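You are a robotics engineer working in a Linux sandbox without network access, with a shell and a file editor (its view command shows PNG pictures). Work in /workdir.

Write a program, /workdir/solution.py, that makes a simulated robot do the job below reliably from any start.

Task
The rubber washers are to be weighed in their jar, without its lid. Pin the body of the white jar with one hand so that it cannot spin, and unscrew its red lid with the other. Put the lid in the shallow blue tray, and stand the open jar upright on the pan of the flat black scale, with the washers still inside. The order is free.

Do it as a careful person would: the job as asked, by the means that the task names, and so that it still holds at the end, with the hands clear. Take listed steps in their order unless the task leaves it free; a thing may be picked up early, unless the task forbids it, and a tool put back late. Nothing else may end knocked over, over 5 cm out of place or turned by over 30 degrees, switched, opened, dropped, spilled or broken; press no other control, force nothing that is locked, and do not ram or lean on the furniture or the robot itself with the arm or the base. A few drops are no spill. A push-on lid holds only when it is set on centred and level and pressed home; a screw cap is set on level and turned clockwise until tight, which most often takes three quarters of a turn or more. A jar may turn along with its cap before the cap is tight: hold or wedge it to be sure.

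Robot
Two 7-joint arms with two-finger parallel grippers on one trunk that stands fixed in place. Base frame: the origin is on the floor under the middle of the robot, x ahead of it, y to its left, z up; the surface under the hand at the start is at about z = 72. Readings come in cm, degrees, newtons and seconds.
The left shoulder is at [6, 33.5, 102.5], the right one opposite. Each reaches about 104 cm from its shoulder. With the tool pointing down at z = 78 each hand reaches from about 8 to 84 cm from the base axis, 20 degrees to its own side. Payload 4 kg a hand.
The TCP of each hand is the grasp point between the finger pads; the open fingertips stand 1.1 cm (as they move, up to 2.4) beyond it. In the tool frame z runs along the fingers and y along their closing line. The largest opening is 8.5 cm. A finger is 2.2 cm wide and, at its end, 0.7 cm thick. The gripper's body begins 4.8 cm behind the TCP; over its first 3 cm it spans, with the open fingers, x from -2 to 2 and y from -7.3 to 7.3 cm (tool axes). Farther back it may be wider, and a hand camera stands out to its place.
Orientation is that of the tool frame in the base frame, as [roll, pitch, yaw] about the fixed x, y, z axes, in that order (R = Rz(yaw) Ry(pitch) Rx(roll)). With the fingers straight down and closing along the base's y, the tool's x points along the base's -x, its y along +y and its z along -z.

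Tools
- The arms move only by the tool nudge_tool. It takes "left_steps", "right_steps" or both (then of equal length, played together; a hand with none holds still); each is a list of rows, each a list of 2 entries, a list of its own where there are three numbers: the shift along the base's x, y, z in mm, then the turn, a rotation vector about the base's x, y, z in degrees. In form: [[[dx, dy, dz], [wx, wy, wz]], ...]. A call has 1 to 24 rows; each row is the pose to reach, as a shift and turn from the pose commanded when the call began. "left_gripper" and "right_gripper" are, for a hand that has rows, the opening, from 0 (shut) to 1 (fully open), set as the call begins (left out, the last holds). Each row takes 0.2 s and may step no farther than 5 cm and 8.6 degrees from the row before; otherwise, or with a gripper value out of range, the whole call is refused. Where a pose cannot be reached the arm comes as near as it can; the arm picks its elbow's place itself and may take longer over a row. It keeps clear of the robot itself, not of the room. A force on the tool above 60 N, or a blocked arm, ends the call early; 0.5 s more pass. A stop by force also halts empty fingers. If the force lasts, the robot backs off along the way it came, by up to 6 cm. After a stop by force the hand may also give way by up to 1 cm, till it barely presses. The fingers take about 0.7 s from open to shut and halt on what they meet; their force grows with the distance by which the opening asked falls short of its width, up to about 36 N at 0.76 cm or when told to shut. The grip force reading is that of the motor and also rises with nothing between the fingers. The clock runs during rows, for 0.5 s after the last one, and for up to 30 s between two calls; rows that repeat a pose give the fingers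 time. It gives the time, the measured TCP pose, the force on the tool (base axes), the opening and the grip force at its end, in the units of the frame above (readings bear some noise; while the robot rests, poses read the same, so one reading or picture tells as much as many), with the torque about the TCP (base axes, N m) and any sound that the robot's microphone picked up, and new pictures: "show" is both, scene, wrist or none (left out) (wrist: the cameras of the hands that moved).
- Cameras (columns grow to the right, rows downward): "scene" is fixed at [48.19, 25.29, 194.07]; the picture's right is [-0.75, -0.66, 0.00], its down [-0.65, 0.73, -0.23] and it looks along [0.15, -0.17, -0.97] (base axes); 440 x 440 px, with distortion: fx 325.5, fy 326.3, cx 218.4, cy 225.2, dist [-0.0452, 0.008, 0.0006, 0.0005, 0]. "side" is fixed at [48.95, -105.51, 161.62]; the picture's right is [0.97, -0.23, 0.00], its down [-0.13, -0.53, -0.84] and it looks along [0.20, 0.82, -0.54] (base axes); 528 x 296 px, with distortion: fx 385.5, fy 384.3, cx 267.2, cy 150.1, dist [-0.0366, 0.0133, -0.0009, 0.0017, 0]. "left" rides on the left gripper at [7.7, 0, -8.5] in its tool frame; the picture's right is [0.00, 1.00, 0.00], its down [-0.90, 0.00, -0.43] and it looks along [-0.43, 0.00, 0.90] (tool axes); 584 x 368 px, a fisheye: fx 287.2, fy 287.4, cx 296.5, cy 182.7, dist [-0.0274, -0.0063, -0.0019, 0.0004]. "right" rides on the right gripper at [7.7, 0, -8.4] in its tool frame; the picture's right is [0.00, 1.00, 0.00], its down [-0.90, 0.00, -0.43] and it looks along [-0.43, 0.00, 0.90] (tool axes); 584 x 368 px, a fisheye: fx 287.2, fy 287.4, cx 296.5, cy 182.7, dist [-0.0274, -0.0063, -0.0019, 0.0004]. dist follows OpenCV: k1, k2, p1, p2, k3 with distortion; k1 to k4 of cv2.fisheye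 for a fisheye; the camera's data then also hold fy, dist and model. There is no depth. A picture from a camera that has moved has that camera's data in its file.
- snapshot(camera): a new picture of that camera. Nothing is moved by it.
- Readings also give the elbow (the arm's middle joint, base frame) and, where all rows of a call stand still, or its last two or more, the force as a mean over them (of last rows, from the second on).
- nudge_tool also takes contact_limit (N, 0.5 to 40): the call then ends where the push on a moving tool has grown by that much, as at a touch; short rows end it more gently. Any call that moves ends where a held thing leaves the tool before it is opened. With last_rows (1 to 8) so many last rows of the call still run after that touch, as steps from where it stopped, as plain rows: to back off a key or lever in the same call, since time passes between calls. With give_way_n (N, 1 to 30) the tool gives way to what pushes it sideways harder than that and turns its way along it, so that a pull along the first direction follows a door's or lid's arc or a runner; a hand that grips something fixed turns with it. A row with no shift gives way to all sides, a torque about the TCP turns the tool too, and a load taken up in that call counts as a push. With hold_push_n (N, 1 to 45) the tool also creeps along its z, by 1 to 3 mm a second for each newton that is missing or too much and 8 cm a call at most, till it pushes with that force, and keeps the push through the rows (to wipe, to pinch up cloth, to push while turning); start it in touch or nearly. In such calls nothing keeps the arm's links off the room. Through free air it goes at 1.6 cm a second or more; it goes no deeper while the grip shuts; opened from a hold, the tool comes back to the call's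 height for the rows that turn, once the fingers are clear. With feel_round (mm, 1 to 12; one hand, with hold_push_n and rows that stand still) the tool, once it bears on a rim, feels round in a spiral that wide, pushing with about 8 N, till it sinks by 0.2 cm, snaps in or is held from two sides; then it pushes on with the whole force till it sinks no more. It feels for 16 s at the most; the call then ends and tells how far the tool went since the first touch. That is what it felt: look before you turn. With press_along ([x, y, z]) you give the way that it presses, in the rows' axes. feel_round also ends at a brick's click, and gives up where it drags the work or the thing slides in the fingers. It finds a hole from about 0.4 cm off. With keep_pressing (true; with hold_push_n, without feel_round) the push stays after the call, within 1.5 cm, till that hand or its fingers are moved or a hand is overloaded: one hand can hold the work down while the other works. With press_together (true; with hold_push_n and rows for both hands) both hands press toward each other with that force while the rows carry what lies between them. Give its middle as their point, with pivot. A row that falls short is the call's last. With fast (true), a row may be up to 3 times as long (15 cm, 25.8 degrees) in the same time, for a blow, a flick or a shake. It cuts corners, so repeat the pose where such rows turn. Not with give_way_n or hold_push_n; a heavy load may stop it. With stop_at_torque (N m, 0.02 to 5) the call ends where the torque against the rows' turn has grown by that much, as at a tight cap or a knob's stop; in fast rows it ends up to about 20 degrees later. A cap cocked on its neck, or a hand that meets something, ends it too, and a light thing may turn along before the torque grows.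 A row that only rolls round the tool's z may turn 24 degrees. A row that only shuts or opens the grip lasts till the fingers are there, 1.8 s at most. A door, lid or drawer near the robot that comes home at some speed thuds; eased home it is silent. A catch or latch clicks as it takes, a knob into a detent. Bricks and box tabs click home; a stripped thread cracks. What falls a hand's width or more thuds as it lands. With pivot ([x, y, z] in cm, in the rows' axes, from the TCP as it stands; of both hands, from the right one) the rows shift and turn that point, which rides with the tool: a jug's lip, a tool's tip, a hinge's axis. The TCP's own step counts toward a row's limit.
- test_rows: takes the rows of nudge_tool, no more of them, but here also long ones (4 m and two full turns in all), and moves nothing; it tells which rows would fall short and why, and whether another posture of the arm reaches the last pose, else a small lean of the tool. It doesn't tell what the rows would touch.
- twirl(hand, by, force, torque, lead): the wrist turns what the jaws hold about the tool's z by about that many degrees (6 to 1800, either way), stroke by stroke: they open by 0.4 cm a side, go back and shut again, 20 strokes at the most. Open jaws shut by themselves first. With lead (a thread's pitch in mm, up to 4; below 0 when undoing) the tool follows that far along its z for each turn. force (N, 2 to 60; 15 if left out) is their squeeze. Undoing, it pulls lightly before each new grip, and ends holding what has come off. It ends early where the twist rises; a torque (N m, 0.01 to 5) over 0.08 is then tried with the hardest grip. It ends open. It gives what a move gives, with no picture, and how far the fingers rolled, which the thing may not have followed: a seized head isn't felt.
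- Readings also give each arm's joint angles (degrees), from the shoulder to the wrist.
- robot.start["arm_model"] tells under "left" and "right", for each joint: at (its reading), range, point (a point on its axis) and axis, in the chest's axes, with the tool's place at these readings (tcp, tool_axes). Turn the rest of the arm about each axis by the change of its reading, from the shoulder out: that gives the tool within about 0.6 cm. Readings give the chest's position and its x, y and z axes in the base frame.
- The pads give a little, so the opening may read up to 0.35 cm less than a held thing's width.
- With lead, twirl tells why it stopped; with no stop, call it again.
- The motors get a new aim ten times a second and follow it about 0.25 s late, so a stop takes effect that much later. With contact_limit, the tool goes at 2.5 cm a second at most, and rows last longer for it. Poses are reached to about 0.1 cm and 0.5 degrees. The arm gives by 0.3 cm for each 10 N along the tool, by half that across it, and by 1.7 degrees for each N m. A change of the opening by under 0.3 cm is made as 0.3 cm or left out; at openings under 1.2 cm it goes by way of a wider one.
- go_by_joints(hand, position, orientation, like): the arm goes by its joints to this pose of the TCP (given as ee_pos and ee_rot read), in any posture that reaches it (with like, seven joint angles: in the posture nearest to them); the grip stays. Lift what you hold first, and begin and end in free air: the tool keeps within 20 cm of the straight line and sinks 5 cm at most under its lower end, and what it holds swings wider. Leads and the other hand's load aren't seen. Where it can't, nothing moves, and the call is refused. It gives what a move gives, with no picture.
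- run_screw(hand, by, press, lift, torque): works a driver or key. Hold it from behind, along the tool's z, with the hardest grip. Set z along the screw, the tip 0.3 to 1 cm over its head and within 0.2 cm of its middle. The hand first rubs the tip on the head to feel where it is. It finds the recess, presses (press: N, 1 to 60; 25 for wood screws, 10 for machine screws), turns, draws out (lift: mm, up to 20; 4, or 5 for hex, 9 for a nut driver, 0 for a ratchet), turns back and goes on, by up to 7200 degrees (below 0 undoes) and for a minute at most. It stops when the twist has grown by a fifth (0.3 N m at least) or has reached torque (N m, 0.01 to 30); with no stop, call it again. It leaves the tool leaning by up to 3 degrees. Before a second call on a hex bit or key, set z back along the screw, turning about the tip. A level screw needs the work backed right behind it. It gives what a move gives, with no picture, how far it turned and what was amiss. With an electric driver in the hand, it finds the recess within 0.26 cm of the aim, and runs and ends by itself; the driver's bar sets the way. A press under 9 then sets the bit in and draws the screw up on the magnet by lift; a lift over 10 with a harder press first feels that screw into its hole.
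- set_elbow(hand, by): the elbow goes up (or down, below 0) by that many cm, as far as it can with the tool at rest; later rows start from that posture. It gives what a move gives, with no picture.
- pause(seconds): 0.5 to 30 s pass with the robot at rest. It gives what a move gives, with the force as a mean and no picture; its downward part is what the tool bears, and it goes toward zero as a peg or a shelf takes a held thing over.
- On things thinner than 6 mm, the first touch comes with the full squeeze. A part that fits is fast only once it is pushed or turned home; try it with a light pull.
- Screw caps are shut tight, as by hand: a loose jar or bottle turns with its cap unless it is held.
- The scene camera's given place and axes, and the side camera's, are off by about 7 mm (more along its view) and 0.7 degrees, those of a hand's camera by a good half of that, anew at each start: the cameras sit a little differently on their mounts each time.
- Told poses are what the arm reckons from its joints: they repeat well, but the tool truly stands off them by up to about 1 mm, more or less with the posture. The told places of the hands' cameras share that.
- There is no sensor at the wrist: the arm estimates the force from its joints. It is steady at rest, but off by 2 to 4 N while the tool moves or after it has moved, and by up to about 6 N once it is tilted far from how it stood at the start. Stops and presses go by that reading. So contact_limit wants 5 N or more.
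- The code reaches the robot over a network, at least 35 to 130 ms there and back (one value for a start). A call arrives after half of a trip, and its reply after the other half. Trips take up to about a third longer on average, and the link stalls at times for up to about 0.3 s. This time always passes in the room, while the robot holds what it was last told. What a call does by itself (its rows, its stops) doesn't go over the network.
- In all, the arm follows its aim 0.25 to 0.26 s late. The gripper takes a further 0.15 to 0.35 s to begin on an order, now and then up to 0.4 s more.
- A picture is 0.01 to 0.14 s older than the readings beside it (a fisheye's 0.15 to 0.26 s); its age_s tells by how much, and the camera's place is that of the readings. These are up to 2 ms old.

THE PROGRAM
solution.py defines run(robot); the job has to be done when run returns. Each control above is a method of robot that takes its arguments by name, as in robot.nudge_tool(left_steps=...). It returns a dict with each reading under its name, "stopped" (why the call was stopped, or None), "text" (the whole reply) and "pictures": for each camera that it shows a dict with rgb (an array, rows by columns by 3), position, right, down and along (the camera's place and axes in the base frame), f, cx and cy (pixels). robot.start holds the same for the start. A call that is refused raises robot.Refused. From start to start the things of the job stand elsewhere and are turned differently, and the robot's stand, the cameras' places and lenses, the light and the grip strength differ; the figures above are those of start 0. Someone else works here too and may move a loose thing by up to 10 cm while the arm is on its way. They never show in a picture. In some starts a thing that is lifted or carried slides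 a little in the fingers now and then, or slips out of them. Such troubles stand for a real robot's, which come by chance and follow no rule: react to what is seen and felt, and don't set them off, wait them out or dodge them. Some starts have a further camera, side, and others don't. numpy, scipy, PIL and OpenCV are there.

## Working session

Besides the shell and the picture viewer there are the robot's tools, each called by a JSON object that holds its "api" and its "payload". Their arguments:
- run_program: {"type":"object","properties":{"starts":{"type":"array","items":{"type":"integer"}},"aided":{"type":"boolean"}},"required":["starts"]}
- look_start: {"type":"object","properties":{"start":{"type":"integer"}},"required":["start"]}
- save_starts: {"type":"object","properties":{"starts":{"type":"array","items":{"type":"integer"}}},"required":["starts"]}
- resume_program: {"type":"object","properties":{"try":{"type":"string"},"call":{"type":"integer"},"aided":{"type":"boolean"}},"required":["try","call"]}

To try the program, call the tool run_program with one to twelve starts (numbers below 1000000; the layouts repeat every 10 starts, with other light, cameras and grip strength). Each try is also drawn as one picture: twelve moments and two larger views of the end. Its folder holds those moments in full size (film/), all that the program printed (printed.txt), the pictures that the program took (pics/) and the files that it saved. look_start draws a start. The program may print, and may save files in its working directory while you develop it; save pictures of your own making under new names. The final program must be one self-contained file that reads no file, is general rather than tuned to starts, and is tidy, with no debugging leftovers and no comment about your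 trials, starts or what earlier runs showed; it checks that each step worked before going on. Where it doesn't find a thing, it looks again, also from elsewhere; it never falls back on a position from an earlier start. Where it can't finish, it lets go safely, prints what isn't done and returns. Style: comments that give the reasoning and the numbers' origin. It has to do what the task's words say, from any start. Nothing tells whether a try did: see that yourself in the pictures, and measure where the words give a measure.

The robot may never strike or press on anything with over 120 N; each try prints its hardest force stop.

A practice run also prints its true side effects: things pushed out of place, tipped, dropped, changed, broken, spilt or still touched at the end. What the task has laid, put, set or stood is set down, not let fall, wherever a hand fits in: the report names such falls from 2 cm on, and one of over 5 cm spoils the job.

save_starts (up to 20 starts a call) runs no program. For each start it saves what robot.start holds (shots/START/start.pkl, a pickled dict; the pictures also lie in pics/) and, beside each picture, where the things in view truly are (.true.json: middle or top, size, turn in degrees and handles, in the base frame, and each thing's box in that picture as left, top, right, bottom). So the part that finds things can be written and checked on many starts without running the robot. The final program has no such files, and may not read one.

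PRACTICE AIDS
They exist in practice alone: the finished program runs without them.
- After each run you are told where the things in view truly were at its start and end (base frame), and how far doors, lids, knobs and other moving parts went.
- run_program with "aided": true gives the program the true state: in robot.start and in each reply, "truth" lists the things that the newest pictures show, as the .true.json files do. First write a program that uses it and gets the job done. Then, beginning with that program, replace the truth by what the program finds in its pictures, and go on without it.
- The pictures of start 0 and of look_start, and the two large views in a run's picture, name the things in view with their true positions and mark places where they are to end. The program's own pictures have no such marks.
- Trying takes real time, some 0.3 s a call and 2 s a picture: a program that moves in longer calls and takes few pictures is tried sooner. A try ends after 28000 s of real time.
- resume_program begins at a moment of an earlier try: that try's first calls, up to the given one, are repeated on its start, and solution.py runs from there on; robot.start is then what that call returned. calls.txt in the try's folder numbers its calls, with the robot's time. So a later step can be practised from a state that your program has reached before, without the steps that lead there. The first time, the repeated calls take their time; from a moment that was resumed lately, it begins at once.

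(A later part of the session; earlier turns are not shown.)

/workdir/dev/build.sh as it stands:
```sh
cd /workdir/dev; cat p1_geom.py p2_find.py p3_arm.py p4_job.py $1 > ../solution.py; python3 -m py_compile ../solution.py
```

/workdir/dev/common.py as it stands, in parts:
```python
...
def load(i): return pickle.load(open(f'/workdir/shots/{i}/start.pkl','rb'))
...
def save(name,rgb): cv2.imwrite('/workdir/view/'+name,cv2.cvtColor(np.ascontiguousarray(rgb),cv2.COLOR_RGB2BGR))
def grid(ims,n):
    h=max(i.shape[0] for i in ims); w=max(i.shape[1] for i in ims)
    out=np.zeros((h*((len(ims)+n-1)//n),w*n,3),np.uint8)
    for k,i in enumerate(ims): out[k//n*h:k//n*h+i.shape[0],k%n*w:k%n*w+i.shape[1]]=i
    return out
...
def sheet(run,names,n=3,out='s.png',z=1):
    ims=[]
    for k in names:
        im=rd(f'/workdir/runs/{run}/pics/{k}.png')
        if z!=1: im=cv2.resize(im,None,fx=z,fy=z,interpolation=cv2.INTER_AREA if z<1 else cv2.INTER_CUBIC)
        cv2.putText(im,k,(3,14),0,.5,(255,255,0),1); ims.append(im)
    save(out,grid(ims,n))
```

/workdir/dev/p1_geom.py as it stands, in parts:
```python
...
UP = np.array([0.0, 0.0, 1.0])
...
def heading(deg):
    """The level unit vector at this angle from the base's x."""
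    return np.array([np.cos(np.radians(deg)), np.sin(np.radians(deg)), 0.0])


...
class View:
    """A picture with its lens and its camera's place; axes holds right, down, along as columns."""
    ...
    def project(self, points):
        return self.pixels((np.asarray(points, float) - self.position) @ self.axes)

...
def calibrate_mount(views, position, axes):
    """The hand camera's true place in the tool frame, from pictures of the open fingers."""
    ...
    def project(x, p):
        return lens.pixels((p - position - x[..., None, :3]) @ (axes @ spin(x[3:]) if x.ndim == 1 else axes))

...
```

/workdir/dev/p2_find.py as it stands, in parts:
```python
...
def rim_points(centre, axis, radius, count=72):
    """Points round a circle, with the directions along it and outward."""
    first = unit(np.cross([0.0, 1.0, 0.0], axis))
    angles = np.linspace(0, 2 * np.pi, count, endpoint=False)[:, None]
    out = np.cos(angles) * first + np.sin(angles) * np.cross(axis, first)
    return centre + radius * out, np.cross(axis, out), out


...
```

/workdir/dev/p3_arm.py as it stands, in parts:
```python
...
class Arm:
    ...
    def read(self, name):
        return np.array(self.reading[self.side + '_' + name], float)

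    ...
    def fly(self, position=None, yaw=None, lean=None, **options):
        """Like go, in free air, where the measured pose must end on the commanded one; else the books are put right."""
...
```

```bash
cd /workdir/dev; cat p2_find.py
```

```text
class Plan:
    """A level grid of the base frame, onto which pictures are laid as seen from straight above."""

    def __init__(self, low, high, z, cell):
        self.cell, self.z = cell, z
        self.low = np.asarray(low, float)[:2]
        x, y = (np.arange(a, b + cell / 2, cell) for a, b in zip(self.low, high))
        self.points = np.stack(np.meshgrid(x, y, [z], indexing='ij'), -1)[:, :, 0]

    def lay(self, view):
        """The picture's colours on the grid, and which cells the camera sees."""
        uv = view.project(self.points).astype(np.float32)
        return cv2.remap(view.rgb, uv[..., 0], uv[..., 1], cv2.INTER_LINEAR), view.sees(uv)

    def offsets(self, radius, yaw=0.0):
        """The cells round a template's middle, in axes turned by yaw."""
        steps = np.arange(-int(radius / self.cell), int(radius / self.cell) + 1) * self.cell
        x, y = np.meshgrid(steps, steps, indexing='ij')
        c, s, _ = heading(yaw)
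        return c * x + s * y, c * y - s * x


def mean_under(image, template):
    """At each cell, the image's mean under a template (a mask) centred there."""
    kernel = template.astype(np.float32)
    return cv2.filter2D(image.astype(np.float32), -1, kernel / kernel.sum(), borderType=cv2.BORDER_CONSTANT)


def peak(score):
    return np.unravel_index(score.argmax(), score.shape)


def is_red(rgb):
    r, g, b = np.moveaxis(rgb, -1, 0)
    return (r - g > 0.2 * r + 8) & (g - b < 0.25 * (r - g))


def is_blue(rgb):
    r, g, b = np.moveaxis(rgb, -1, 0)
    return b - r > 0.24 * b + 5


def spot_lid(view, z):
    """Where on the level z the picture best shows a lone red disc of the lid's size, and how well (0 to 1)."""
    plan = Plan(*BENCH, z, 0.4)
    rgb, seen = plan.lay(view)
    red = is_red(rgb) & seen
    radius = np.hypot(*plan.offsets(7))
    score = mean_under(red, radius < LID_R - 0.5) - 1.5 * mean_under(red, (radius > LID_R + 1.5) & (radius < 7))
    score = cv2.GaussianBlur(score, (0, 0), 1.5)
    return plan.points[peak(score)], float(score.max())


def rim_points(centre, axis, radius, count=72):
    """Points round a circle, with the directions along it and outward."""
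    first = unit(np.cross([0.0, 1.0, 0.0], axis))
    angles = np.linspace(0, 2 * np.pi, count, endpoint=False)[:, None]
    out = np.cos(angles) * first + np.sin(angles) * np.cross(axis, first)
    return centre + radius * out, np.cross(axis, out), out


def fit_outline(view, signal, outline, x, spread, reaches, strong):
    """Adjust the numbers x till outline(x) lies on edges where the signal rises outward."""
    guess = x = np.asarray(x, float)
    for reach in reaches:
        uv, normals = outline_normals(view.project, *outline(x, x))
        offset, slope = find_edges(signal, uv, normals, reach)
        seen = view.sees(uv) & view.sees(uv + offset[:, None] * normals)
        weight = seen * np.clip(slope / strong, 0, 1)
        scale, base = max(0.5, reach / 6), x

        def misses(y):
            return ((view.project(outline(y, base)[0]) - uv) * normals).sum(1) - offset

        def misfit(y):
            return np.r_[weight * scale * np.arcsinh(misses(y) / scale), 0.5 * (y - guess) / spread]
        x = least_squares(misfit, x, loss='soft_l1', f_scale=scale, max_nfev=15).x
    agree = seen & (np.abs(misses(x)) < 1.2) & (slope > 0.4 * strong)
    return x, float(agree.mean()), float(seen.mean())


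def axis_of(x):
    return unit(np.array([x[3], x[4], 1.0]))


def fit_lid(view, top, height_spread=1.0, tilt_spread=1e-3):
    """The middle of the lid's top and its axis, from its red outline; with the share of the outline that fits."""
    def outline(x, base):
        axis = axis_of(x)
        points, along, out = rim_points(x[:3], axis, LID_R)
        wall = ((view.position - rim_points(base[:3], axis_of(base), LID_R)[0]) * out).sum(1) > 0
        return points - np.where(wall[:, None], LID_H * axis, LID_BEVEL * (out + axis)), along, out

    radius_px = view.focal[0] * LID_R / np.linalg.norm(view.position - top)
    reaches = [max(2.5, share * radius_px) for share in (0.3, 0.15, 0.06, 0.03)]
    smooth = cv2.GaussianBlur(view.rgb, (0, 0), 0.7)
    x, agree, _ = fit_outline(view, smooth[..., 1] - smooth[..., 0], outline, np.r_[top, 0, 0],
                              [3, 3, height_spread, tilt_spread, tilt_spread], reaches, 10.0)
    return x[:3], axis_of(x), agree


def box_outline(x, half, corner):
    """Points along the straight sides of a level rectangle x = (middle, yaw), with directions along and outward."""
    points, along, out = [], [], []
    for side in range(4):
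        normal, tangent = heading(x[3] + 90 * side), heading(x[3] + 90 * side + 90)
        length = half[(side + 1) % 2] - corner
        steps = np.linspace(-length, length, 24)[:, None]
        points.append(x[:3] + half[side % 2] * normal + steps * tangent)
        along.append(np.tile(tangent, (24, 1)))
        out.append(np.tile(normal, (24, 1)))
    return [np.concatenate(p) for p in (points, along, out)]


def spot_tray(view, table):
    """The middle and yaw of the tray-sized rectangle that best holds the picture's blue, and how well (0 to 1)."""
    plan = Plan(*BENCH, table + TRAY_RIM, 0.7)
    rgb, seen = plan.lay(view)
    blue = is_blue(rgb) & seen
    best = (-1.0, None)
    for yaw in range(0, 180, 4):
        a, b = plan.offsets(26, yaw)
        outside = np.maximum(np.abs(a) - TRAY_HALF[0], np.abs(b) - TRAY_HALF[1])
        band = (outside < 0) & (outside > -3)
        score = (0.4 * mean_under(blue, outside < 0) + 0.6 * mean_under(blue, band)
                 - mean_under(blue, (outside > 0) & (outside < 3)))
        best = max(best, (float(score.max()), np.r_[plan.points[peak(score)], yaw]), key=lambda p: p[0])
    return best[1], best[0]


def fit_tray(view, tray):
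    """The tray's rim (middle, yaw) from its blue outline; with the share of the outline that fits."""
    def outline(x, base):
        points, along, out = box_outline(x, TRAY_HALF, 1.0)
        wall = ((view.position - box_outline(base, TRAY_HALF, 1.0)[0]) * out).sum(1) > 0
        return points - wall[:, None] * TRAY_RIM * UP, along, out

    cm = view.focal[0] / np.linalg.norm(view.position - tray[:3])
    smooth = cv2.GaussianBlur(view.rgb, (0, 0), 0.8)
    signal = (smooth[..., 0] - smooth[..., 2]) / (smooth[..., 2] + 30)
    return fit_outline(view, signal, outline, tray, [2, 2, 0.05, 5], [max(2.5, r * cm) for r in (2, 1, 0.4)], 0.04)[:2]


def log_brightness(rgb):
    return np.log(rgb.mean(-1) + 15)


def spot_scale(view, z):
    """The middle and yaw (toward the display) of the dark slab with a lit display on the level z, and how well it shows."""
    plan = Plan(*BENCH, z, 0.5)
    rgb, seen = plan.lay(view)
    light = log_brightness(rgb)
    usual = np.median(light[seen])
    dark = np.clip((usual - light) / 0.7, 0, 1) * seen
    lit = np.clip((light - cv2.erode(light, np.ones((9, 9)))) / 0.9, 0, 1) * (rgb[..., 1] >= rgb[..., 0] - 4) * seen
    scores = []
    for yaw in range(0, 360, 6):
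        a, b = plan.offsets(16, yaw)
        outside = np.maximum(np.abs(a) - SCALE_HALF[0], np.abs(b) - SCALE_HALF[1])
        off_display = np.maximum(np.abs(a - DISPLAY_AT) - DISPLAY_HALF[0], np.abs(b) - DISPLAY_HALF[1])
        slab = mean_under(dark, (outside < -0.5) & (off_display > 0.5)) - 0.7 * mean_under(dark, (outside > 0) & (outside < 2))
        display = mean_under(lit, off_display < 0) - mean_under(lit, (off_display > 0.7) & (off_display < 2) & (outside < -0.5))
        scores.append(np.maximum(slab, 0) * np.maximum(display, 0))
    scores, guesses = np.array(scores), []
    for _ in range(6):
        k, i, j = peak(scores)
        guesses.append(np.r_[plan.points[i, j], 6 * k])
        scores[np.arange(k - 4, k + 5) % len(scores), max(i - 8, 0):i + 9, max(j - 8, 0):j + 9] = 0
    return guesses


def fit_scale(view, scale, height_spread):
    """The scale's top (middle, yaw) from its dark outline and its display; with the share of them that fits."""
    def outline(x, base):
        points, along, out = box_outline(x, SCALE_HALF, 2.5)
        wall = ((view.position - box_outline(base, SCALE_HALF, 2.5)[0]) * out).sum(1) > 0
        lit, lit_along, lit_out = (p[::2] for p in box_outline(x + np.r_[DISPLAY_AT * heading(x[3]), 0], DISPLAY_HALF, 0.3))
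        return np.r_[points - wall[:, None] * 0.5 * SCALE_H * UP, lit], np.r_[along, lit_along], np.r_[out, -lit_out]

    cm = view.focal[0] / np.linalg.norm(view.position - scale[:3])
    signal = log_brightness(cv2.GaussianBlur(view.rgb, (0, 0), 0.7))
    return fit_outline(view, signal, outline, scale, [2, 2, height_spread, 5], [max(2.0, r * cm) for r in (1.2, 0.8, 0.4)], 0.1)[:2]


def in_tray(tray, points):
    """How far points lie inside the tray's rim (below 0: outside)."""
    offset = np.asarray(points)[..., :3] - tray[:3]
    return np.minimum(TRAY_HALF[0] - np.abs(offset @ heading(tray[3])), TRAY_HALF[1] - np.abs(offset @ heading(tray[3] + 90)))


def tray_room(views, tray):
    """A plan of the tray's floor, and at each cell the distance to the nearest wall or thing in the tray."""
    plan = Plan(tray[:2] - 24, tray[:2] + 24, tray[2] - TRAY_RIM + TRAY_FLOOR, 0.25)
    bare = np.zeros(plan.points.shape[:2], bool)
    for view in views:
        rgb, seen = plan.lay(view)
        bare |= is_blue(cv2.GaussianBlur(rgb, (0, 0), 1.0)) & seen
    bare = cv2.medianBlur(bare.astype(np.uint8), 3) & (in_tray(tray, plan.points) > 0.3)
    return plan, cv2.distanceTransform(bare.astype(np.uint8), cv2.DIST_L2, 5) * plan.cell


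def clutter(views, plan):
    """How strongly each cell of the plan shows sharp edges, which things have and bare table and soft shadows lack."""
    maps = []
    for view in views:
        rgb, seen = plan.lay(view)
        light = np.log(rgb + 15)
        detail = np.abs(cv2.GaussianBlur(light, (0, 0), 0.7) - cv2.GaussianBlur(light, (0, 0), 1.6)).max(2)
        maps.append(np.where(seen, cv2.dilate(detail, np.ones((5, 5))), np.nan))
    return np.nan_to_num(np.ma.median(np.ma.masked_invalid(maps), 0).filled(1.0))
```

```bash
cd /workdir/dev; cat p3_arm.py p4_job.py p9_debug.py; cat common.py lib.py
```

```text
class Unfinished(Exception):
    """A step that could not be done."""


def stance(yaw, lean):
    """Tool axes with the camera's side toward yaw and the hand leaning that way from upright (below 0: away)."""
    c, s, _ = heading(lean)
    x, z = c * heading(yaw) - s * UP, -s * heading(yaw) - c * UP
    return np.stack([x, np.cross(z, x), z], 1)


def turn_between(before, after):
    return Rotation.from_matrix(after @ before.T).as_rotvec(degrees=True)


class Arm:
    """One arm, moved along straight lines between stances; it keeps book of the pose last commanded."""

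    def __init__(self, robot, side):
        self.robot, self.side, self.reading = robot, side, robot.start
        self.position, self.axes = self.pose()
        self.yaw, self.lean = bearing(self.axes[:, 0]), 0.0
        model = robot.start['arm_model'][side]
        self.shoulder = np.array(robot.start['chest position']) + model['point'][1]
        self.roll_sign = np.sign(model['axis'][6][2])
        told = View(robot.start['pictures'][side])
        self.told_mount = (told.position - self.position) @ self.axes, self.axes.T @ told.axes
        self.finger_views = []
        self.calibrate(told)

    def read(self, name):
        return np.array(self.reading[self.side + '_' + name], float)

    def pose(self):
        return self.read('ee_pos'), Rotation.from_euler('xyz', self.read('ee_rot'), degrees=True).as_matrix()

    def calibrate(self, view):
        self.finger_views = self.finger_views[-3:] + [view]
        self.mount = calibrate_mount(self.finger_views, *self.told_mount)

    def placed(self, picture):
        position, axes = self.pose()
        return View(picture, position + axes @ self.mount[0], axes @ self.mount[1])

    def rest(self):
        self.reading = self.robot.pause(seconds=0.5)
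        return self.read('wrist_force')

    def look(self, calibrate=False):
        self.rest()
        picture = self.robot.snapshot(camera=self.side)['pictures'][self.side]
        if calibrate:
            self.calibrate(View(picture))
        return self.placed(picture)

    def roll_for(self, yaw):
        """The last joint's angle if the hand turned on the spot to this (unwrapped) yaw."""
        return self.read('joint angles')[6] + self.roll_sign * (yaw - self.yaw)

    def way_round(self, yaw):
        """The yaw, give or take full turns, that leaves the last joint nearest its middle."""
        return min((self.yaw + wrap(yaw - self.yaw) + k for k in (-360, 0, 360)), key=lambda y: abs(self.roll_for(y)))

    def stretch(self, position, yaw, lean):
        """How far the wrist would be from the shoulder."""
        return np.linalg.norm(position - WRIST_BACK * stance(yaw, lean)[:, 2] - self.shoulder)

    def nudge(self, rows, **options):
        self.reading = self.robot.nudge_tool(**{self.side + '_steps': rows}, **options)
        return not self.reading['stopped']

    def go(self, position=None, yaw=None, lean=None, step=3.0, **options):
        """Move straight to a stance, step cm a row. False if the call was stopped on the way."""
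        begin = np.r_[self.position, self.yaw, self.lean]
        end = np.r_[self.position if position is None else position,
                    self.yaw if yaw is None else yaw, self.lean if lean is None else lean]
        change = end - begin
        count = int(np.ceil(max(np.linalg.norm(change[:3]) / step, np.hypot(*change[3:]) / 7.0, 1)))
        path = np.linspace(begin, end, count + 1)
        for first in range(0, count, 22):
            part = path[first:first + 23]
            rows = [[(10 * (p[:3] - self.position)).tolist(), turn_between(self.axes, stance(*p[3:])).tolist()]
                    for p in part[1:]]
            arrived, reached = self.nudge(rows, **options), part[-1]
            if not arrived:
                position, axes = self.pose()
                reached = min(np.linspace(part[0], part[-1], 200), key=lambda p: np.hypot(
                    np.linalg.norm(p[:3] - position), 0.1 * np.linalg.norm(turn_between(axes, stance(*p[3:])))))
            self.position, (self.yaw, self.lean), self.axes = reached[:3], reached[3:], stance(*reached[3:])
            if not arrived:
                return False
        return True

    def fly(self, position=None, yaw=None, lean=None, **options):
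        """Like go, in free air, where the measured pose must end on the commanded one; else the books are put right."""
        if not self.go(position, yaw, lean, **options):
            return False
        goal = self.position
        for _ in range(3):
            position, axes = self.pose()
            if np.linalg.norm(position - goal) < 0.25 and np.linalg.norm(turn_between(axes, self.axes)) < 1.2:
                return True
            if np.linalg.norm(position - goal) > 3 or np.linalg.norm(turn_between(axes, self.axes)) > 7:
                break
            self.position, self.axes = position, axes
            if not self.go(goal, step=1.0):
                break
        self.position, self.axes = self.pose()
        return False

    def grip(self, opening):
        self.nudge([[[0, 0, 0], [0, 0, 0]]], **{self.side + '_gripper': opening})

    def holds(self):
        return 7.5 < self.read('grip_width') < 8.25 and self.read('grip_force') > 10

    def lower(self, lowest):
        """Lower what is held till it bears on something; False if it meets nothing down to this height of the TCP."""
        free = self.rest()[2]
        while self.holds() and self.position[2] > lowest + 0.02:
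            self.go(np.r_[self.position[:2], lowest], step=0.1, contact_limit=5)
            push = self.rest()[2] - free
            if push > 4:
                self.go(self.position + UP * 0.02 * (push - 3))
                return True
        return False


WRIST_BACK = 31.0
PIN_LEAN, PIN_HEIGHT, PIN_SHORT, PIN_YAW = -68.0, 4.3, 0.4, 60.0
LID_LEAN, HALF_STROKE = 25.0, 35.0
PAN_AT = -1.8


class Job:
    def __init__(self, robot):
        self.robot = robot
        self.left, self.right = Arm(robot, 'left'), Arm(robot, 'right')
        pictures = robot.start['pictures']
        self.fixed = [name for name in ('scene', 'side') if name in pictures]
        self.first_views = [arm.placed(pictures[arm.side]) for arm in (self.right, self.left)]
        self.first_views += [View(pictures[name]) for name in self.fixed]
        self.table = TABLE_Z

    def fixed_views(self):
        for name in self.fixed:
            yield View(self.robot.snapshot(camera=name)['pictures'][name])

    def lid_in(self, views, top_z, spread=0.05):
        for view in views:
            guess, score = spot_lid(view, top_z - 0.5)
            if score > 0.6:
                top, _, agree = fit_lid(view, np.r_[guess[:2], top_z], spread)
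                note('lid', top, agree)
                if agree > 0.55:
                    return top

    def scale_in(self, views, z, spread=0.05):
        for view in views:
            for guess in spot_scale(view, z):
                scale, agree = fit_scale(view, guess, spread)
                if agree > 0.58:
                    note('scale', scale, agree)
                    return scale

    def tray_in(self, views):
        for view in views:
            guess, score = spot_tray(view, self.table)
            if score > 0.5:
                tray, agree = fit_tray(view, guess)
                note('tray', tray, agree)
                if agree > 0.55:
                    return tray

    def survey(self):
        self.lid = self.lid_in(self.first_views[2:] + self.first_views[:2], self.table + LID_TOP)
        self.scale = self.scale_in(self.first_views[2:] + self.first_views[:2], self.table + SCALE_TOP)
        self.tray = self.tray_in(self.first_views[2:] + self.first_views[:2])
        right = self.right
        yaw = bearing(self.scale[:3] - right.shoulder)
        right.fly(np.r_[right.position[:2], 104], right.way_round(yaw))
        right.fly(self.scale[:3] - 22 * heading(yaw) + 16 * UP, lean=-35)
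        self.scale = self.scale_in([right.look(True)], self.scale[2], 1.5)

    def pin_yaw(self, top):
        right, best = self.right, bearing(top - self.right.shoulder)

        def cost(yaw):
            back = -heading(yaw)
            to_scale = np.r_[(self.scale[:3] - top)[:2], 0]
            aside = np.linalg.norm(to_scale - back * max(to_scale @ back, 0))
            folded = right.stretch(top + 9 * back + 5 * UP, yaw, PIN_LEAN)
            return abs(yaw - best) + 10 * max(25 - aside, 0) + 10 * max(28 - folded, 0)
        return min(np.arange(-20.0, 91, 5), key=cost)

    def take_jar(self):
        right, top = self.right, self.lid
        for _ in range(6):
            yaw = self.pin_yaw(top)
            hold = (PIN_HEIGHT - LID_TOP) * UP - PIN_SHORT * heading(yaw)
            right.fly(top + hold - 9 * heading(yaw) + 12 * UP, right.way_round(yaw), PIN_LEAN)
            moved = False
            for back, up in ((5.5, 4.0), (0, 0)):
                seen = self.lid_in([right.look(True)], self.table + LID_TOP, 1.0)
                moved = seen is None or np.linalg.norm(seen - top) > (3 if back else 1)
                if moved:
                    break
                top = seen
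                moved = not right.fly(top + hold - back * heading(yaw) + up * UP, step=2 if back else 0.5, **({} if back else {'contact_limit': 8}))
                if moved:
                    break
            if not moved:
                seen, axis, agree = fit_lid(right.look(), top, 1.0, 0.05)
                note('at jar', seen, agree, axis)
                if agree > 0.55 and np.linalg.norm(seen - top) < 0.5:
                    right.grip(0)
                    if right.holds():
                        self.table, self.lid = top[2] - LID_TOP, top
                        return
                    right.grip(1)
            right.fly(right.position - 5.5 * heading(yaw) + 6 * UP, step=1.5)
            top = self.lid_in([right.look(), *self.fixed_views()], self.table + LID_TOP)
        raise Unfinished('the jar is not gripped')

    def work_place(self):
        plan = Plan(self.lid[:2] - 36, self.lid[:2] + 36, self.table + 0.5, 0.4)
        way = np.linalg.norm((plan.points - self.lid)[..., :2], axis=-1)
        things = (clutter(self.first_views[:3], plan) > 0.11) & (way > 7)
        a, b = plan.offsets(12, PIN_YAW)
        under = (np.hypot(a, b) < 6) | ((a > -10) & (a < 0) & (np.abs(b) < 4))
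        wrist = plan.points + (LID_TOP - 0.5) * UP - WRIST_BACK * stance(PIN_YAW - HALF_STROKE, LID_LEAN)[:, 2]
        stretch = np.linalg.norm(wrist - self.left.shoulder, axis=-1)
        cost = (way + 300 * mean_under(things, under) + 5 * np.maximum(stretch - 68, 0)
                + 5 * np.maximum(in_tray(self.tray, plan.points) + 9, 0))
        return plan.points[peak(-cost)]

    def bring_jar(self):
        right = self.right
        place = self.work_place()
        note('work place', place)
        level = right.position[2]
        right.go(right.position + 1.2 * UP, step=0.5)
        right.go(np.r_[place[:2], level + 1.2] - PIN_SHORT * heading(PIN_YAW), right.way_round(PIN_YAW), step=1.5)
        note('lower', right.lower(level - 0.8))
        guess = right.pose()[0] + PIN_SHORT * heading(PIN_YAW) + (LID_TOP - PIN_HEIGHT) * UP
        self.lid, axis, agree = fit_lid(right.look(), guess, 1.0, 0.05)
        note('pinned', self.lid, agree, axis, guess)

    def survey_tray(self):
        left = self.left
        yaw = left.way_round(PIN_YAW)
        left.fly(np.r_[left.position[:2], 104], yaw)
        over = self.tray[:3] + 27 * UP
        while left.stretch(over, yaw, 0) > 68:
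            over = over + unit(left.shoulder - over) * [1, 1, 0]
        left.fly(over)
        view = left.look(True)
        self.tray = self.tray_in([view])
        self.tray_views = [view]

    def unscrew(self):
        left, top = self.left, self.lid
        middle = left.way_round(PIN_YAW)
        left.fly(top + 6 * heading(PIN_YAW) + 12 * UP, middle, LID_LEAN)
        for yaw in (middle + HALF_STROKE, middle - HALF_STROKE):
            left.fly(self.lid + 2 * heading(PIN_YAW) + 5 * UP, yaw)
            top, _, agree = fit_lid(left.look(True), top, 1.0)
            note('left sees', top, agree)
        for stroke in range(12):
            left.fly(top + 2.2 * UP, middle - HALF_STROKE)
            top, _, agree = fit_lid(left.look(), top, 1.0)
            note('stroke', top, agree)
            left.go(top - 0.05 * UP, step=0.4, contact_limit=8)
            left.grip(0)
            left.go(left.position + 0.07 * UP, middle + HALF_STROKE)
            before, height = left.rest()[2], left.pose()[0][2]
            left.go(left.position + 0.5 * UP, step=0.25)
            pull = before - left.rest()[2]
            rise = left.pose()[0][2] - height
            note('pull', pull, rise)
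            if rise > 0.33:
                left.go(left.position + 1.8 * UP, step=0.5, contact_limit=10)
                return
            left.go(left.position - 0.5 * UP)
            left.grip(1)
            left.go(left.position + 2.2 * UP, step=1)
        raise Unfinished('the lid is not off')

    def lid_place(self):
        left = self.left
        plan, room = tray_room(self.tray_views, self.tray)
        spot = plan.points[peak(cv2.GaussianBlur(room, (0, 0), 3))]

        def cost(yaw):
            camera = spot + 15 * heading(yaw)
            return (max(-in_tray(self.tray, camera), 0) + 5 * max(left.stretch(spot + LID_H * UP, yaw, LID_LEAN) - 69, 0)
                    + 3 * max(22 - np.linalg.norm((camera - self.right.position)[:2]), 0) + 0.02 * abs(yaw - PIN_YAW))
        yaw = min(np.arange(-90.0, 131, 10), key=cost)
        note('lid place', spot, room.max(), yaw)
        return spot, left.yaw + yaw - wrap(left.yaw)

    def lay_lid(self):
        left = self.left
        spot, yaw = self.lid_place()
        carry = self.table + 5.7 + LID_H
        left.go(left.position + 11 * heading(PIN_YAW), step=1.5)
        left.go(np.r_[left.position[:2], carry], yaw, step=1.5)
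        left.fly(np.r_[spot[:2], carry], step=2)
        left.look()
        list(self.fixed_views())
        left.go(spot + (LID_H + 1.0) * UP, step=0.5, contact_limit=6)
        note('lower', left.lower(spot[2] + LID_H - 0.8))
        left.grip(1)
        left.go(left.position + 7 * UP, step=1)
        note('laid', self.lid_in([left.look()], spot[2] + LID_H, 1.0))
        left.go(np.r_[left.position[:2], 98], lean=0)

    def stand_jar(self):
        right = self.right
        right.look()
        pan = self.scale[:3] + PAN_AT * heading(self.scale[3])
        yaw = right.way_round(bearing(pan - right.shoulder))
        goal = pan + PIN_HEIGHT * UP - PIN_SHORT * heading(yaw)
        right.go(right.position + 4 * UP, step=1)
        toward = bearing(goal - right.position)
        right.go(goal - 30 * heading(toward) + 2 * UP, right.way_round(toward + 15), step=1.5)
        note('scale again', self.scale_in([right.look()], self.scale[2]))
        list(self.fixed_views())
        right.fly(goal + 2 * UP, yaw, step=1.5)
        right.look()
        right.go(goal + UP, step=0.5, contact_limit=6)
        note('lower', right.lower(goal[2] - 1.0))
        right.grip(1)
        right.go(right.position - 6 * heading(yaw) + 4 * UP, step=0.7)
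        right.look()
        right.go(right.position - 4 * heading(yaw) + 8 * UP, lean=-45)
        right.look()
        list(self.fixed_views())

    def do(self):
        self.survey()
        self.take_jar()
        self.bring_jar()
        self.survey_tray()
        self.unscrew()
        self.lay_lid()
        self.stand_jar()


def run(robot):
    Job(robot).do()


import pickle, sys, traceback
_run = run
LOG = []
def fmt(x):
    if isinstance(x, (np.ndarray, list, tuple)): return str(np.round(np.array(x, float), 2).tolist())
    if isinstance(x, (float, np.floating)): return f'{x:.2f}'
    return str(x)
def note(*a):
    print('  #', *map(fmt, a)); LOG.append(('note', a, None))
class Spy:
    def __init__(s, r): s._r = r; s.start = r.start; s.Refused = r.Refused; s.seen = {}; s.n = 0; s.tr(r.start)
    def tr(s, r):
        for t in r.get('truth') or []:
            if t['name'] in ('washer jar', 'washer jar lid', 'stock tray', 'kitchen scale pan', 'brass tap'):
                v = (t.get('centre', t.get('top')), t.get('yaw'), t.get('tilt'))
                if s.seen.get(t['name']) != v: print('      TRUE', t['name'], *v)
                s.seen[t['name']] = v
    def __getattr__(s, name):
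        def call(**kw):
            r = getattr(s._r, name)(**kw); s.n += 1; LOG.append((name, kw, r))
            if name == 'nudge_tool':
                for h in ('left', 'right'):
                    if h + '_steps' in kw:
                        print(s.n, r['time_s'], h[0], len(kw[h + '_steps']), r[h + '_ee_pos'], r[h + '_ee_rot'], 'F', r[h + '_wrist_force'], 'w', r[h + '_grip_width'], round(r[h + '_grip_force']), 'q', [round(q) for q in r[h + '_joint angles']], ('STOP ' + r['stopped'][:150]) if r['stopped'] else '')
                extra = [k + ': ' + str(r[k])[:150] for k in r if not k.startswith(('left_', 'right_', 'chest', 'stopped', 'text', 'time_s', 'truth', 'pictures')) and 'joints allow' not in k]
                if extra: print('    EXTRA', extra)
            s.tr(r); return r
        return call
def run(robot):
    try: _run(Spy(robot))
    except Exception: print('CRASH', traceback.format_exc())
    finally:
        pickle.dump(LOG, open('log.pkl', 'wb'))

import pickle,json,glob,numpy as np,cv2
def load(i): return pickle.load(open(f'/workdir/shots/{i}/start.pkl','rb'))
def truth(i):
    seen={}
    for f in sorted(glob.glob(f'/workdir/shots/{i}/pics/*.true.json')):
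        for t in json.load(open(f))['things']: seen[t['name']]=t
    return seen
def save(name,rgb): cv2.imwrite('/workdir/view/'+name,cv2.cvtColor(np.ascontiguousarray(rgb),cv2.COLOR_RGB2BGR))
def grid(ims,n):
    h=max(i.shape[0] for i in ims); w=max(i.shape[1] for i in ims)
    out=np.zeros((h*((len(ims)+n-1)//n),w*n,3),np.uint8)
    for k,i in enumerate(ims): out[k//n*h:k//n*h+i.shape[0],k%n*w:k%n*w+i.shape[1]]=i
    return out
def project(cam,P):
    P=np.atleast_2d(P)-cam['position']
    x,y,z=P@cam['right'],P@cam['down'],P@cam['along']
    d=cam['dist']
    if cam['model']=='fisheye':
        r=np.hypot(x,y); th=np.arctan2(r,z); t2=th*th
        s=th*(1+t2*(d[0]+t2*(d[1]+t2*(d[2]+t2*d[3]))))/np.maximum(r,1e-9)
        u,v=x*s,y*s
    else:
        a,b=x/z,y/z; r2=a*a+b*b; k=1+r2*(d[0]+r2*(d[1]+r2*d[4]))
        u=a*k+2*d[2]*a*b+d[3]*(r2+2*a*a); v=b*k+d[2]*(r2+2*b*b)+2*d[3]*a*b
    return np.stack([cam['f']*u+cam['cx'],cam['fy']*v+cam['cy']],-1)
def rd(p): return cv2.cvtColor(cv2.imread(p),cv2.COLOR_BGR2RGB)
def sheet(run,names,n=3,out='s.png',z=1):
    ims=[]
    for k in names:
        im=rd(f'/workdir/runs/{run}/pics/{k}.png')
        if z!=1: im=cv2.resize(im,None,fx=z,fy=z,interpolation=cv2.INTER_AREA if z<1 else cv2.INTER_CUBIC)
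        cv2.putText(im,k,(3,14),0,.5,(255,255,0),1); ims.append(im)
    save(out,grid(ims,n))
exec(open('/workdir/dev/p1_geom.py').read()+open('/workdir/dev/p2_find.py').read())
def wrist(s,h):
    c=s['pictures'][h]; v=View(c)
    R=Rotation.from_euler('xyz',s[h+'_ee_rot'],degrees=True).as_matrix(); p=np.array(s[h+'_ee_pos'])
    pos,ax=calibrate_mount([v],(v.position-p)@R,R.T@v.axes)[:2]
    return View(c,p+R@pos,R@ax)
```

```bash
cd /workdir/runs/006_start3; cat printed.txt | cut -c1-260; ls pics film
```

```text
      TRUE washer jar [69.0, -5.0, 76.0] -70.0 0
      TRUE washer jar lid [69.0, -5.0, 79.5] -70.0 0
      TRUE stock tray [77.5, 24.5, 73.7] 175.0 0
      TRUE kitchen scale pan [85.8, -36.0, 83.8] -90.0 None
      TRUE brass tap [54.3, -25.2, 73.4] -91.0 6
  # lid [68.39, -5.39, 80.29] 1.00
  # scale [83.5, -36.22, 83.77, 181.15] 0.76
  # tray [76.63, 24.57, 73.89, 174.8] 1.00
1 7.1 r 22 [40.31, -21.98, 105.34] [-179.8, 0.2, 31.7] F [-0.4, -2.1, -0.4] w 8.51 0 q [-20, 12, -45, 96, 8, 76, 5] 
2 8.6 r 5 [40.33, -21.99, 104.02] [-179.9, 0.1, -2.2] F [2.6, -0.4, -2.1] w 8.51 0 q [-16, 12, -41, 98, 8, 74, -28] 
3 11.0 r 9 [61.52, -35.46, 99.79] [-179.9, -34.6, -2.1] F [2.4, -0.6, -1.1] w 8.51 0 q [-26, 19, -29, 107, 26, 23, -23] 
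CRASH Traceback (most recent call last):
  File "solution.py", line 758, in run
    try: _run(Spy(robot))
         ~~~~^^^^^^^^^^^^
  File "solution.py", line 726, in run
    Job(robot).do()
    ~~~~~~~~~~~~~^^
  File "solution.py", line 717, in do
    self.take_jar()
    ~~~~~~~~~~~~~^^
  File "solution.py", line 574, in take_jar
    yaw = self.pin_yaw(top)
  File "solution.py", line 569, in pin_yaw
    return min(np.arange(-20.0, 91, 5), key=cost)
  File "solution.py", line 565, in cost
    to_scale = np.r_[(self.scale[:3] - top)[:2], 0]
                      ~~~~~~~~~~^^^^
TypeError: 'NoneType' object is not subscriptable

film:
00_0s.png
01_0s.png
02_7s.png
03_7s.png
04_7s.png
05_7s.png
06_12s.png
07_12s.png
08_12s.png
09_12s.png
10_12s.png
11_12s.png

pics:
000_left.json
000_left.png
000_right.json
000_right.png
000_scene.json
000_scene.png
000_side.json
000_side.png
006_right.json
006_right.png
```

View /workdir/runs/006_start3/pics/006_right.png

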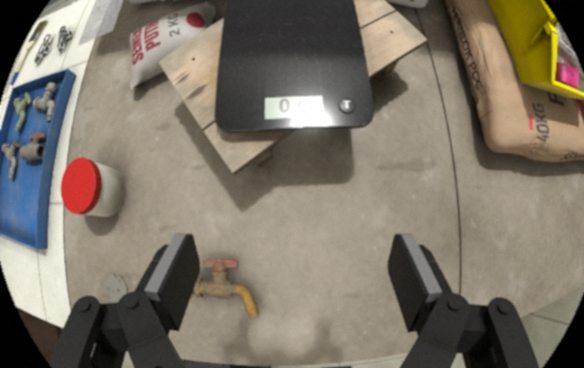

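View /workdir/runs/006_start3/pics/000_scene.png

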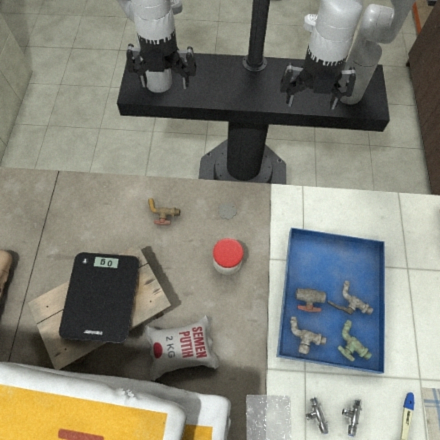

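```bash
cd /workdir/dev; python3 - <<'E'
s=open('p4_job.py').read()
s=s.replace("right.fly(self.scale[:3] - 22 * heading(yaw) + 16 * UP, lean=-35)","right.fly(self.scale[:3] - 19 * heading(yaw) + 15 * UP, lean=-50)")
open('p4_job.py','w').write(s)
E
sh build.sh p9_debug.py
```

```text
(no output)
```

{"api": "run_program", "payload": {"starts": [3], "aided": true}}

```text
start 3: the program ran to its end; ended at 73 s after 71 calls; force stops 0; side effects: none; picture: runs/007_start3/film.png
truly, at the start (base frame, cm): washer jar middle [69.0, -5.0, 76.0], turned -70.0 degrees; washer jar lid middle [69.0, -5.0, 79.5], turned -70.0 degrees; stock tray middle [77.5, 24.5, 73.7], turned 175.0 degrees; kitchen scale pan top [85.8, -36.0, 83.8], turned -90.0 degrees; brass tap middle [54.3, -25.2, 73.4], turned -91.0 degrees; brass tap handle middle [58.4, -25.1, 73.0], turned to 0.0 degrees (shut 0.0, open 90.0)
truly, at the end (base frame, cm): washer jar middle [69.0, -5.0, 76.0], turned -70.0 degrees; washer jar lid middle [69.0, -5.0, 79.5], turned -70.0 degrees; stock tray middle [77.5, 24.5, 73.7], turned 175.0 degrees; kitchen scale pan top [85.8, -36.0, 83.8], turned -90.0 degrees; brass tap middle [54.3, -25.2, 73.4], turned -91.0 degrees; brass tap handle middle [58.4, -25.1, 73.0], turned to 0.0 degrees (shut 0.0, open 90.0); ball valve middle [78.0, 18.2, 74.1], turned -94.0 degrees; kitchen scale tare button middle [75.4, -41.5, 83.9], slid to -0.0 (shut 0.0, open 0.2); kitchen scale middle [84.0, -36.0, 82.9], turned -90.0 degrees; white cement pack middle [93.8, -15.5, 75.0]; ball valve handle middle [81.0, 18.0, 73.3], turned to 0.0 degrees (shut 0.0, open 90.0); wooden footstool middle [85.8, -36.5, 77.0], turned -55.0 degrees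; round-knob tap middle [87.6, 17.3, 73.7], turned -103.0 degrees; round-knob tap handle middle [91.9, 16.4, 73.7], turned to 0.0 degrees (shut 0.0, open 90.0); black-lever tap handle middle [80.4, 27.1, 73.2], turned to 0.0 degrees (shut 0.0, open 90.0)
truly, parts that move: brass tap handle turns from 0 (shut) to 90 (open) degrees: 0 at the start, 0 to 0 on the way, 0 at the end; kitchen scale tare button slides from 0 (shut) to 2 (open) mm: -0 at the start, -0 to -0 on the way, -0 at the end; ball valve handle turns from 0 (shut) to 90 (open) degrees: 0 at the start, 0 to 0 on the way, 0 at the end; round-knob tap handle turns from 0 (shut) to 90 (open) degrees: 0 at the start, 0 to 0 on the way, 0 at the end; black-lever tap handle turns from 0 (shut) to 90 (open) degrees: 0 at the start, 0 to 0 on the way, 0 at the end
2, -0.8] w 8.51 0 q [41, 63, 24, 124, 4, -73, -23] 
  # lid [69.78, -4.48, 79.7] 0.44
23 34.8 r 6 [58.78, -9.53, 86.37] [-179.9, -68.0, 24.9] F [-2.1, 0.7, -0.4] w 8.51 0 q [42, 53, 26, 136, 7, -76, -21] 
  # lid [69.11, -4.82, 80.29] 0.97
28 36.9 r 1 [60.61, -8.79, 88.34] [-179.8, -68.1, 24.8] F [-1.0, 0.7, -0.2] w 8.51 0 q [43, 49, 27, 133, 9, -69, -22] 
  # lid [69.11, -4.81, 80.27] 0.93
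31 40.4 r 5 [63.82, -7.33, 80.26] [-179.9, -68.1, 24.8] F [-0.5, 0.8, 0.3] w 8.51 0 q [41, 63, 24, 124, 4, -73, -23] 
  # lid [69.99, -4.42, 79.58] 0.43
34 44.0 r 6 [58.83, -9.58, 86.24] [-179.9, -68.0, 24.9] F [-0.1, 0.6, 0.3] w 8.51 0 q [42, 54, 27, 136, 7, -76, -22] 
  # lid [69.1, -4.82, 80.27] 0.96
39 46.2 r 1 [60.55, -8.74, 88.28] [-179.9, -68.0, 24.9] F [-0.3, 0.0, -1.1] w 8.51 0 q [43, 50, 27, 133, 9, -69, -22] 
  # lid [69.09, -4.8, 80.27] 0.96
42 49.8 r 5 [63.8, -7.26, 80.23] [-179.9, -68.0, 24.9] F [1.2, -1.0, 1.8] w 8.51 0 q [41, 63, 25, 124, 4, -73, -23] 
  # lid [69.09, -4.81, 80.25] 0.54
45 53.4 r 6 [58.77, -9.51, 86.25] [-180.0, -68.0, 24.9] F [-1.0, 0.8, -1.8] w 8.51 0 q [42, 54, 26, 136, 7, -76, -21] 
  # lid [69.1, -4.8, 80.3] 0.97
50 55.6 r 1 [60.62, -8.72, 88.3] [-179.9, -68.0, 24.9] F [1.9, -0.3, -0.4] w 8.51 0 q [43, 50, 28, 133, 9, -69, -22] 
  # lid [69.1, -4.84, 80.26] 0.93
53 59.0 r 5 [63.79, -7.3, 80.22] [-179.9, -68.1, 24.9] F [-1.4, 1.9, 0.7] w 8.51 0 q [42, 63, 25, 124, 4, -73, -23] 
  # lid [69.55, -4.64, 79.89] 0.49
56 62.6 r 6 [58.76, -9.63, 86.29] [-180.0, -68.0, 24.9] F [0.7, -1.1, -1.0] w 8.51 0 q [42, 54, 26, 136, 7, -76, -21] 
  # lid [69.11, -4.8, 80.29] 0.94
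61 64.8 r 1 [60.63, -8.67, 88.35] [-179.8, -68.1, 24.9] F [-2.7, 0.3, -0.7] w 8.51 0 q [43, 50, 28, 133, 9, -69, -22] 
  # lid [69.08, -4.8, 80.3] 0.93
64 68.1 r 5 [63.81, -7.26, 80.26] [-179.9, -68.1, 24.8] F [-0.9, -1.6, -1.7] w 8.51 0 q [42, 63, 25, 124, 4, -73, -23] 
  # lid [70.18, -4.29, 79.43] 0.40
67 71.7 r 6 [58.77, -9.56, 86.31] [-179.9, -68.0, 24.9] F [-0.6, -0.4, -0.6] w 8.51 0 q [43, 54, 27, 136, 7, -76, -22] 
  # lid [69.1, -4.83, 80.29] 0.97
CRASH Traceback (most recent call last):
  File "solution.py", line 758, in run
    try: _run(Spy(robot))
         ~~~~^^^^^^^^^^^^
  File "solution.py", line 726, in run
    Job(robot).do()
    ~~~~~~~~~~~~~^^
  File "solution.py", line 717, in do
    self.take_jar()
    ~~~~~~~~~~~~~^^
  File "solution.py", line 598, in take_jar
    raise Unfinished('the jar is not gripped')
<run_path>.Unfinished: the jar is not gripped
```

```bash
cd /workdir/runs/007_start3; head -22 printed.txt | cut -c1-220; ls pics | grep png | head -12; cd /workdir/dev; python3 -c "
from common import *
import os
n=sorted(f[:-4] for f in os.listdir('/workdir/runs/007_start3/pics') if f.endswith('right.png'))
sheet('007_start3',n[1:5],2)"
```

```text
      TRUE washer jar [69.0, -5.0, 76.0] -70.0 0
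      TRUE washer jar lid [69.0, -5.0, 79.5] -70.0 0
      TRUE stock tray [77.5, 24.5, 73.7] 175.0 0
      TRUE kitchen scale pan [85.8, -36.0, 83.8] -90.0 None
      TRUE brass tap [54.3, -25.2, 73.4] -91.0 6
  # lid [68.39, -5.39, 80.29] 1.00
  # scale [83.5, -36.22, 83.77, 181.15] 0.76
  # tray [76.63, 24.57, 73.89, 174.8] 1.00
1 7.0 r 22 [40.31, -22.01, 105.34] [-179.7, 0.1, 31.4] F [0.6, -1.5, 0.3] w 8.51 0 q [-20, 12, -45, 96, 8, 76, 5] 
2 8.5 r 5 [40.29, -22.02, 103.96] [-179.8, -0.2, -2.2] F [1.6, -0.4, -1.8] w 8.51 0 q [-15, 11, -39, 98, 7, 73, -28] 
3 11.6 r 10 [64.52, -35.51, 98.82] [-179.6, -49.7, -2.1] F [1.5, -0.1, -1.8] w 8.51 0 q [11, 20, 18, 119, 43, -11, -44] 
  # scale [84.39, -35.82, 83.3, 180.1] 0.67
6 17.4 r 10 [59.94, -9.42, 88.37] [-179.9, -68.0, 24.9] F [1.1, -0.4, -0.7] w 8.51 0 q [42, 49, 27, 135, 9, -71, -21] 
  # lid [69.12, -4.8, 80.28] 0.94
9 20.8 r 5 [63.78, -7.41, 80.3] [-179.9, -68.0, 24.8] F [-1.1, 0.8, 0.5] w 8.51 0 q [41, 63, 24, 124, 4, -73, -22] 
  # lid [70.35, -4.25, 79.28] 0.49
12 25.3 r 6 [58.8, -9.52, 86.28] [-179.9, -68.0, 24.9] F [-0.6, 0.9, -0.8] w 8.51 0 q [42, 53, 26, 136, 7, -76, -21] 
  # lid [69.12, -4.78, 80.3] 0.99
17 27.4 r 1 [60.66, -8.79, 88.33] [-179.8, -68.0, 24.8] F [0.2, -0.1, -1.1] w 8.51 0 q [43, 50, 27, 133, 9, -69, -22] 
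  # lid [69.11, -4.8, 80.29] 0.94
20 31.0 r 5 [63.77, -7.28, 80.21] [-179.9, -68.0, 24.9] F [-1.4, -0.2, -0.8] w 8.51 0 q [41, 63, 24, 124, 4, -73, -23] 
  # lid [69.78, -4.48, 79.7] 0.44
000_left.png
000_right.png
000_scene.png
000_side.png
007_right.png
011_right.png
014_right.png
018_right.png
019_scene.png
020_side.png
023_right.png
027_right.png
```

View /workdir/view/s.png

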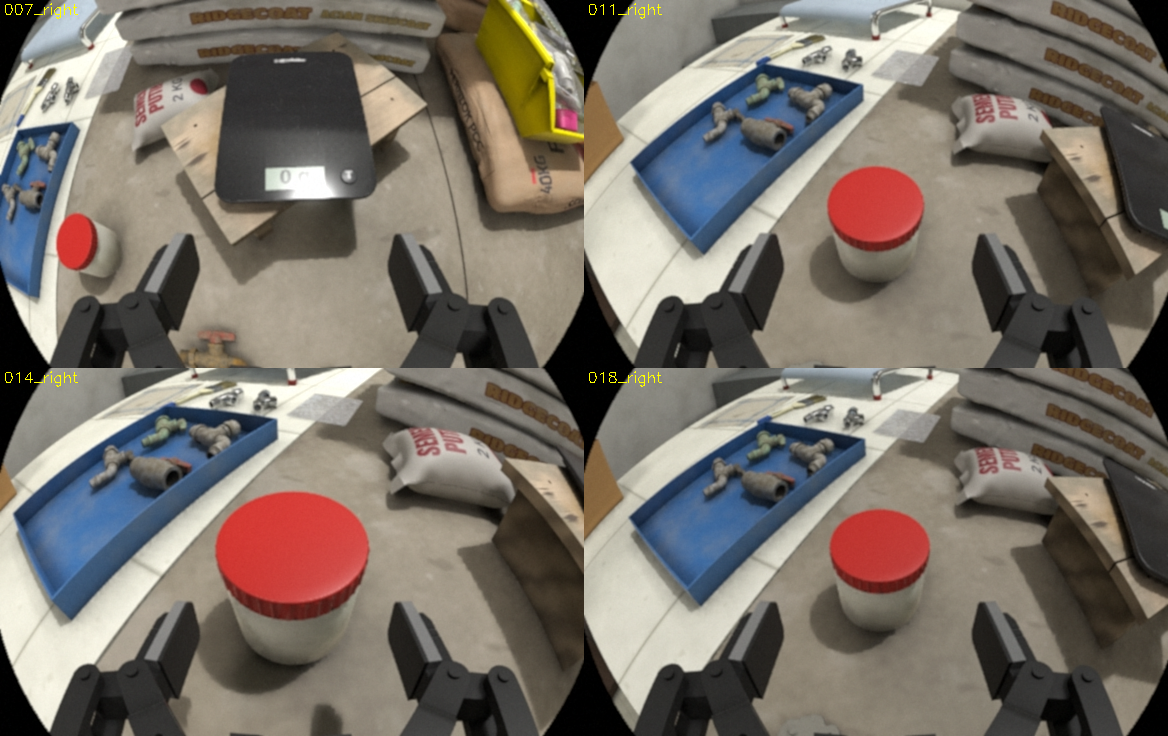

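```bash
cd /workdir/dev; cat > replay.py <<'E'
import pickle
from common import *
exec(open('/workdir/dev/p1_geom.py').read()+open('/workdir/dev/p2_find.py').read())
def shots(run):
    """all snapshots of a run: list of dict(n, cam, pic, pos, R, truth, w)"""
    L=pickle.load(open(f'/workdir/runs/{run}/log.pkl','rb')); out=[]; last=None; n=0; tr={}
    for name,kw,r in L:
        if name=='note': continue
        n+=1
        if 'left_ee_pos' in r: last=r
        for t in r.get('truth') or []: tr={**tr,t['name']:t}
        if name=='snapshot':
            c=kw['camera']; d=dict(n=n,cam=c,pic=r['pictures'][c],truth=tr)
            if c in('left','right') and last:
                d['pos']=np.array(last[c+'_ee_pos']); d['R']=Rotation.from_euler('xyz',last[c+'_ee_rot'],degrees=True).as_matrix(); d['w']=last[c+'_grip_width']
            out.append(d)
    return out
def mounted(S,cam):
    op=[d for d in S if d['cam']==cam and d['w']>8.45]; d=op[0]; v=View(d['pic'])
    m=calibrate_mount([View(e['pic']) for e in op[:4]],(v.position-d['pos'])@d['R'],d['R'].T@v.axes)
    for d in S:
        if d['cam']==cam: d['view']=View(d['pic'],d['pos']+d['R']@m[0],d['R']@m[1])
        elif d['cam'] in('scene','side'): d['view']=View(d['pic'])
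    return m
def draw(view,pts,z=2,col=(0,255,0),im=None):
    if im is None: im=cv2.resize(view.rgb.astype(np.uint8),None,fx=z,fy=z,interpolation=cv2.INTER_CUBIC)
    for u,v in view.project(pts): cv2.circle(im,(int((u+.5)*z),int((v+.5)*z)),1,col,-1)
    return im
E
python3 - <<'E'
from replay import *
S=shots('007_start3'); print(mounted(S,'right'))
d=S[2]; v=d['view']
top=np.array([69,-5,80.3])
im=draw(v,np.r_[rim_points(top,UP,4)[0],rim_points(top-1.6*UP,UP,4)[0]],4)
sm=cv2.GaussianBlur(v.rgb,(0,0),.7)
s1=sm[...,1]-sm[...,0]; s2=(sm[...,1]-sm[...,0])/(sm[...,0]+30)
f=lambda s:cv2.resize(np.dstack([(s-s.min())/np.ptp(s)*255]*3).astype(np.uint8),None,fx=4,fy=4)
save('s.png',grid([x[440:1120,800:1560] for x in (im,f(s1),f(s2))],2))
E
```

```text
(array([ 7.76831969,  0.17282652, -8.22887263]), array([[-1.42081480e-03, -9.02378589e-01, -4.30941833e-01],
       [ 9.99998736e-01, -9.74613647e-04, -1.25618466e-03],
       [ 7.13552347e-04, -4.30943073e-01,  9.02378833e-01]]), np.float64(1.0))
```

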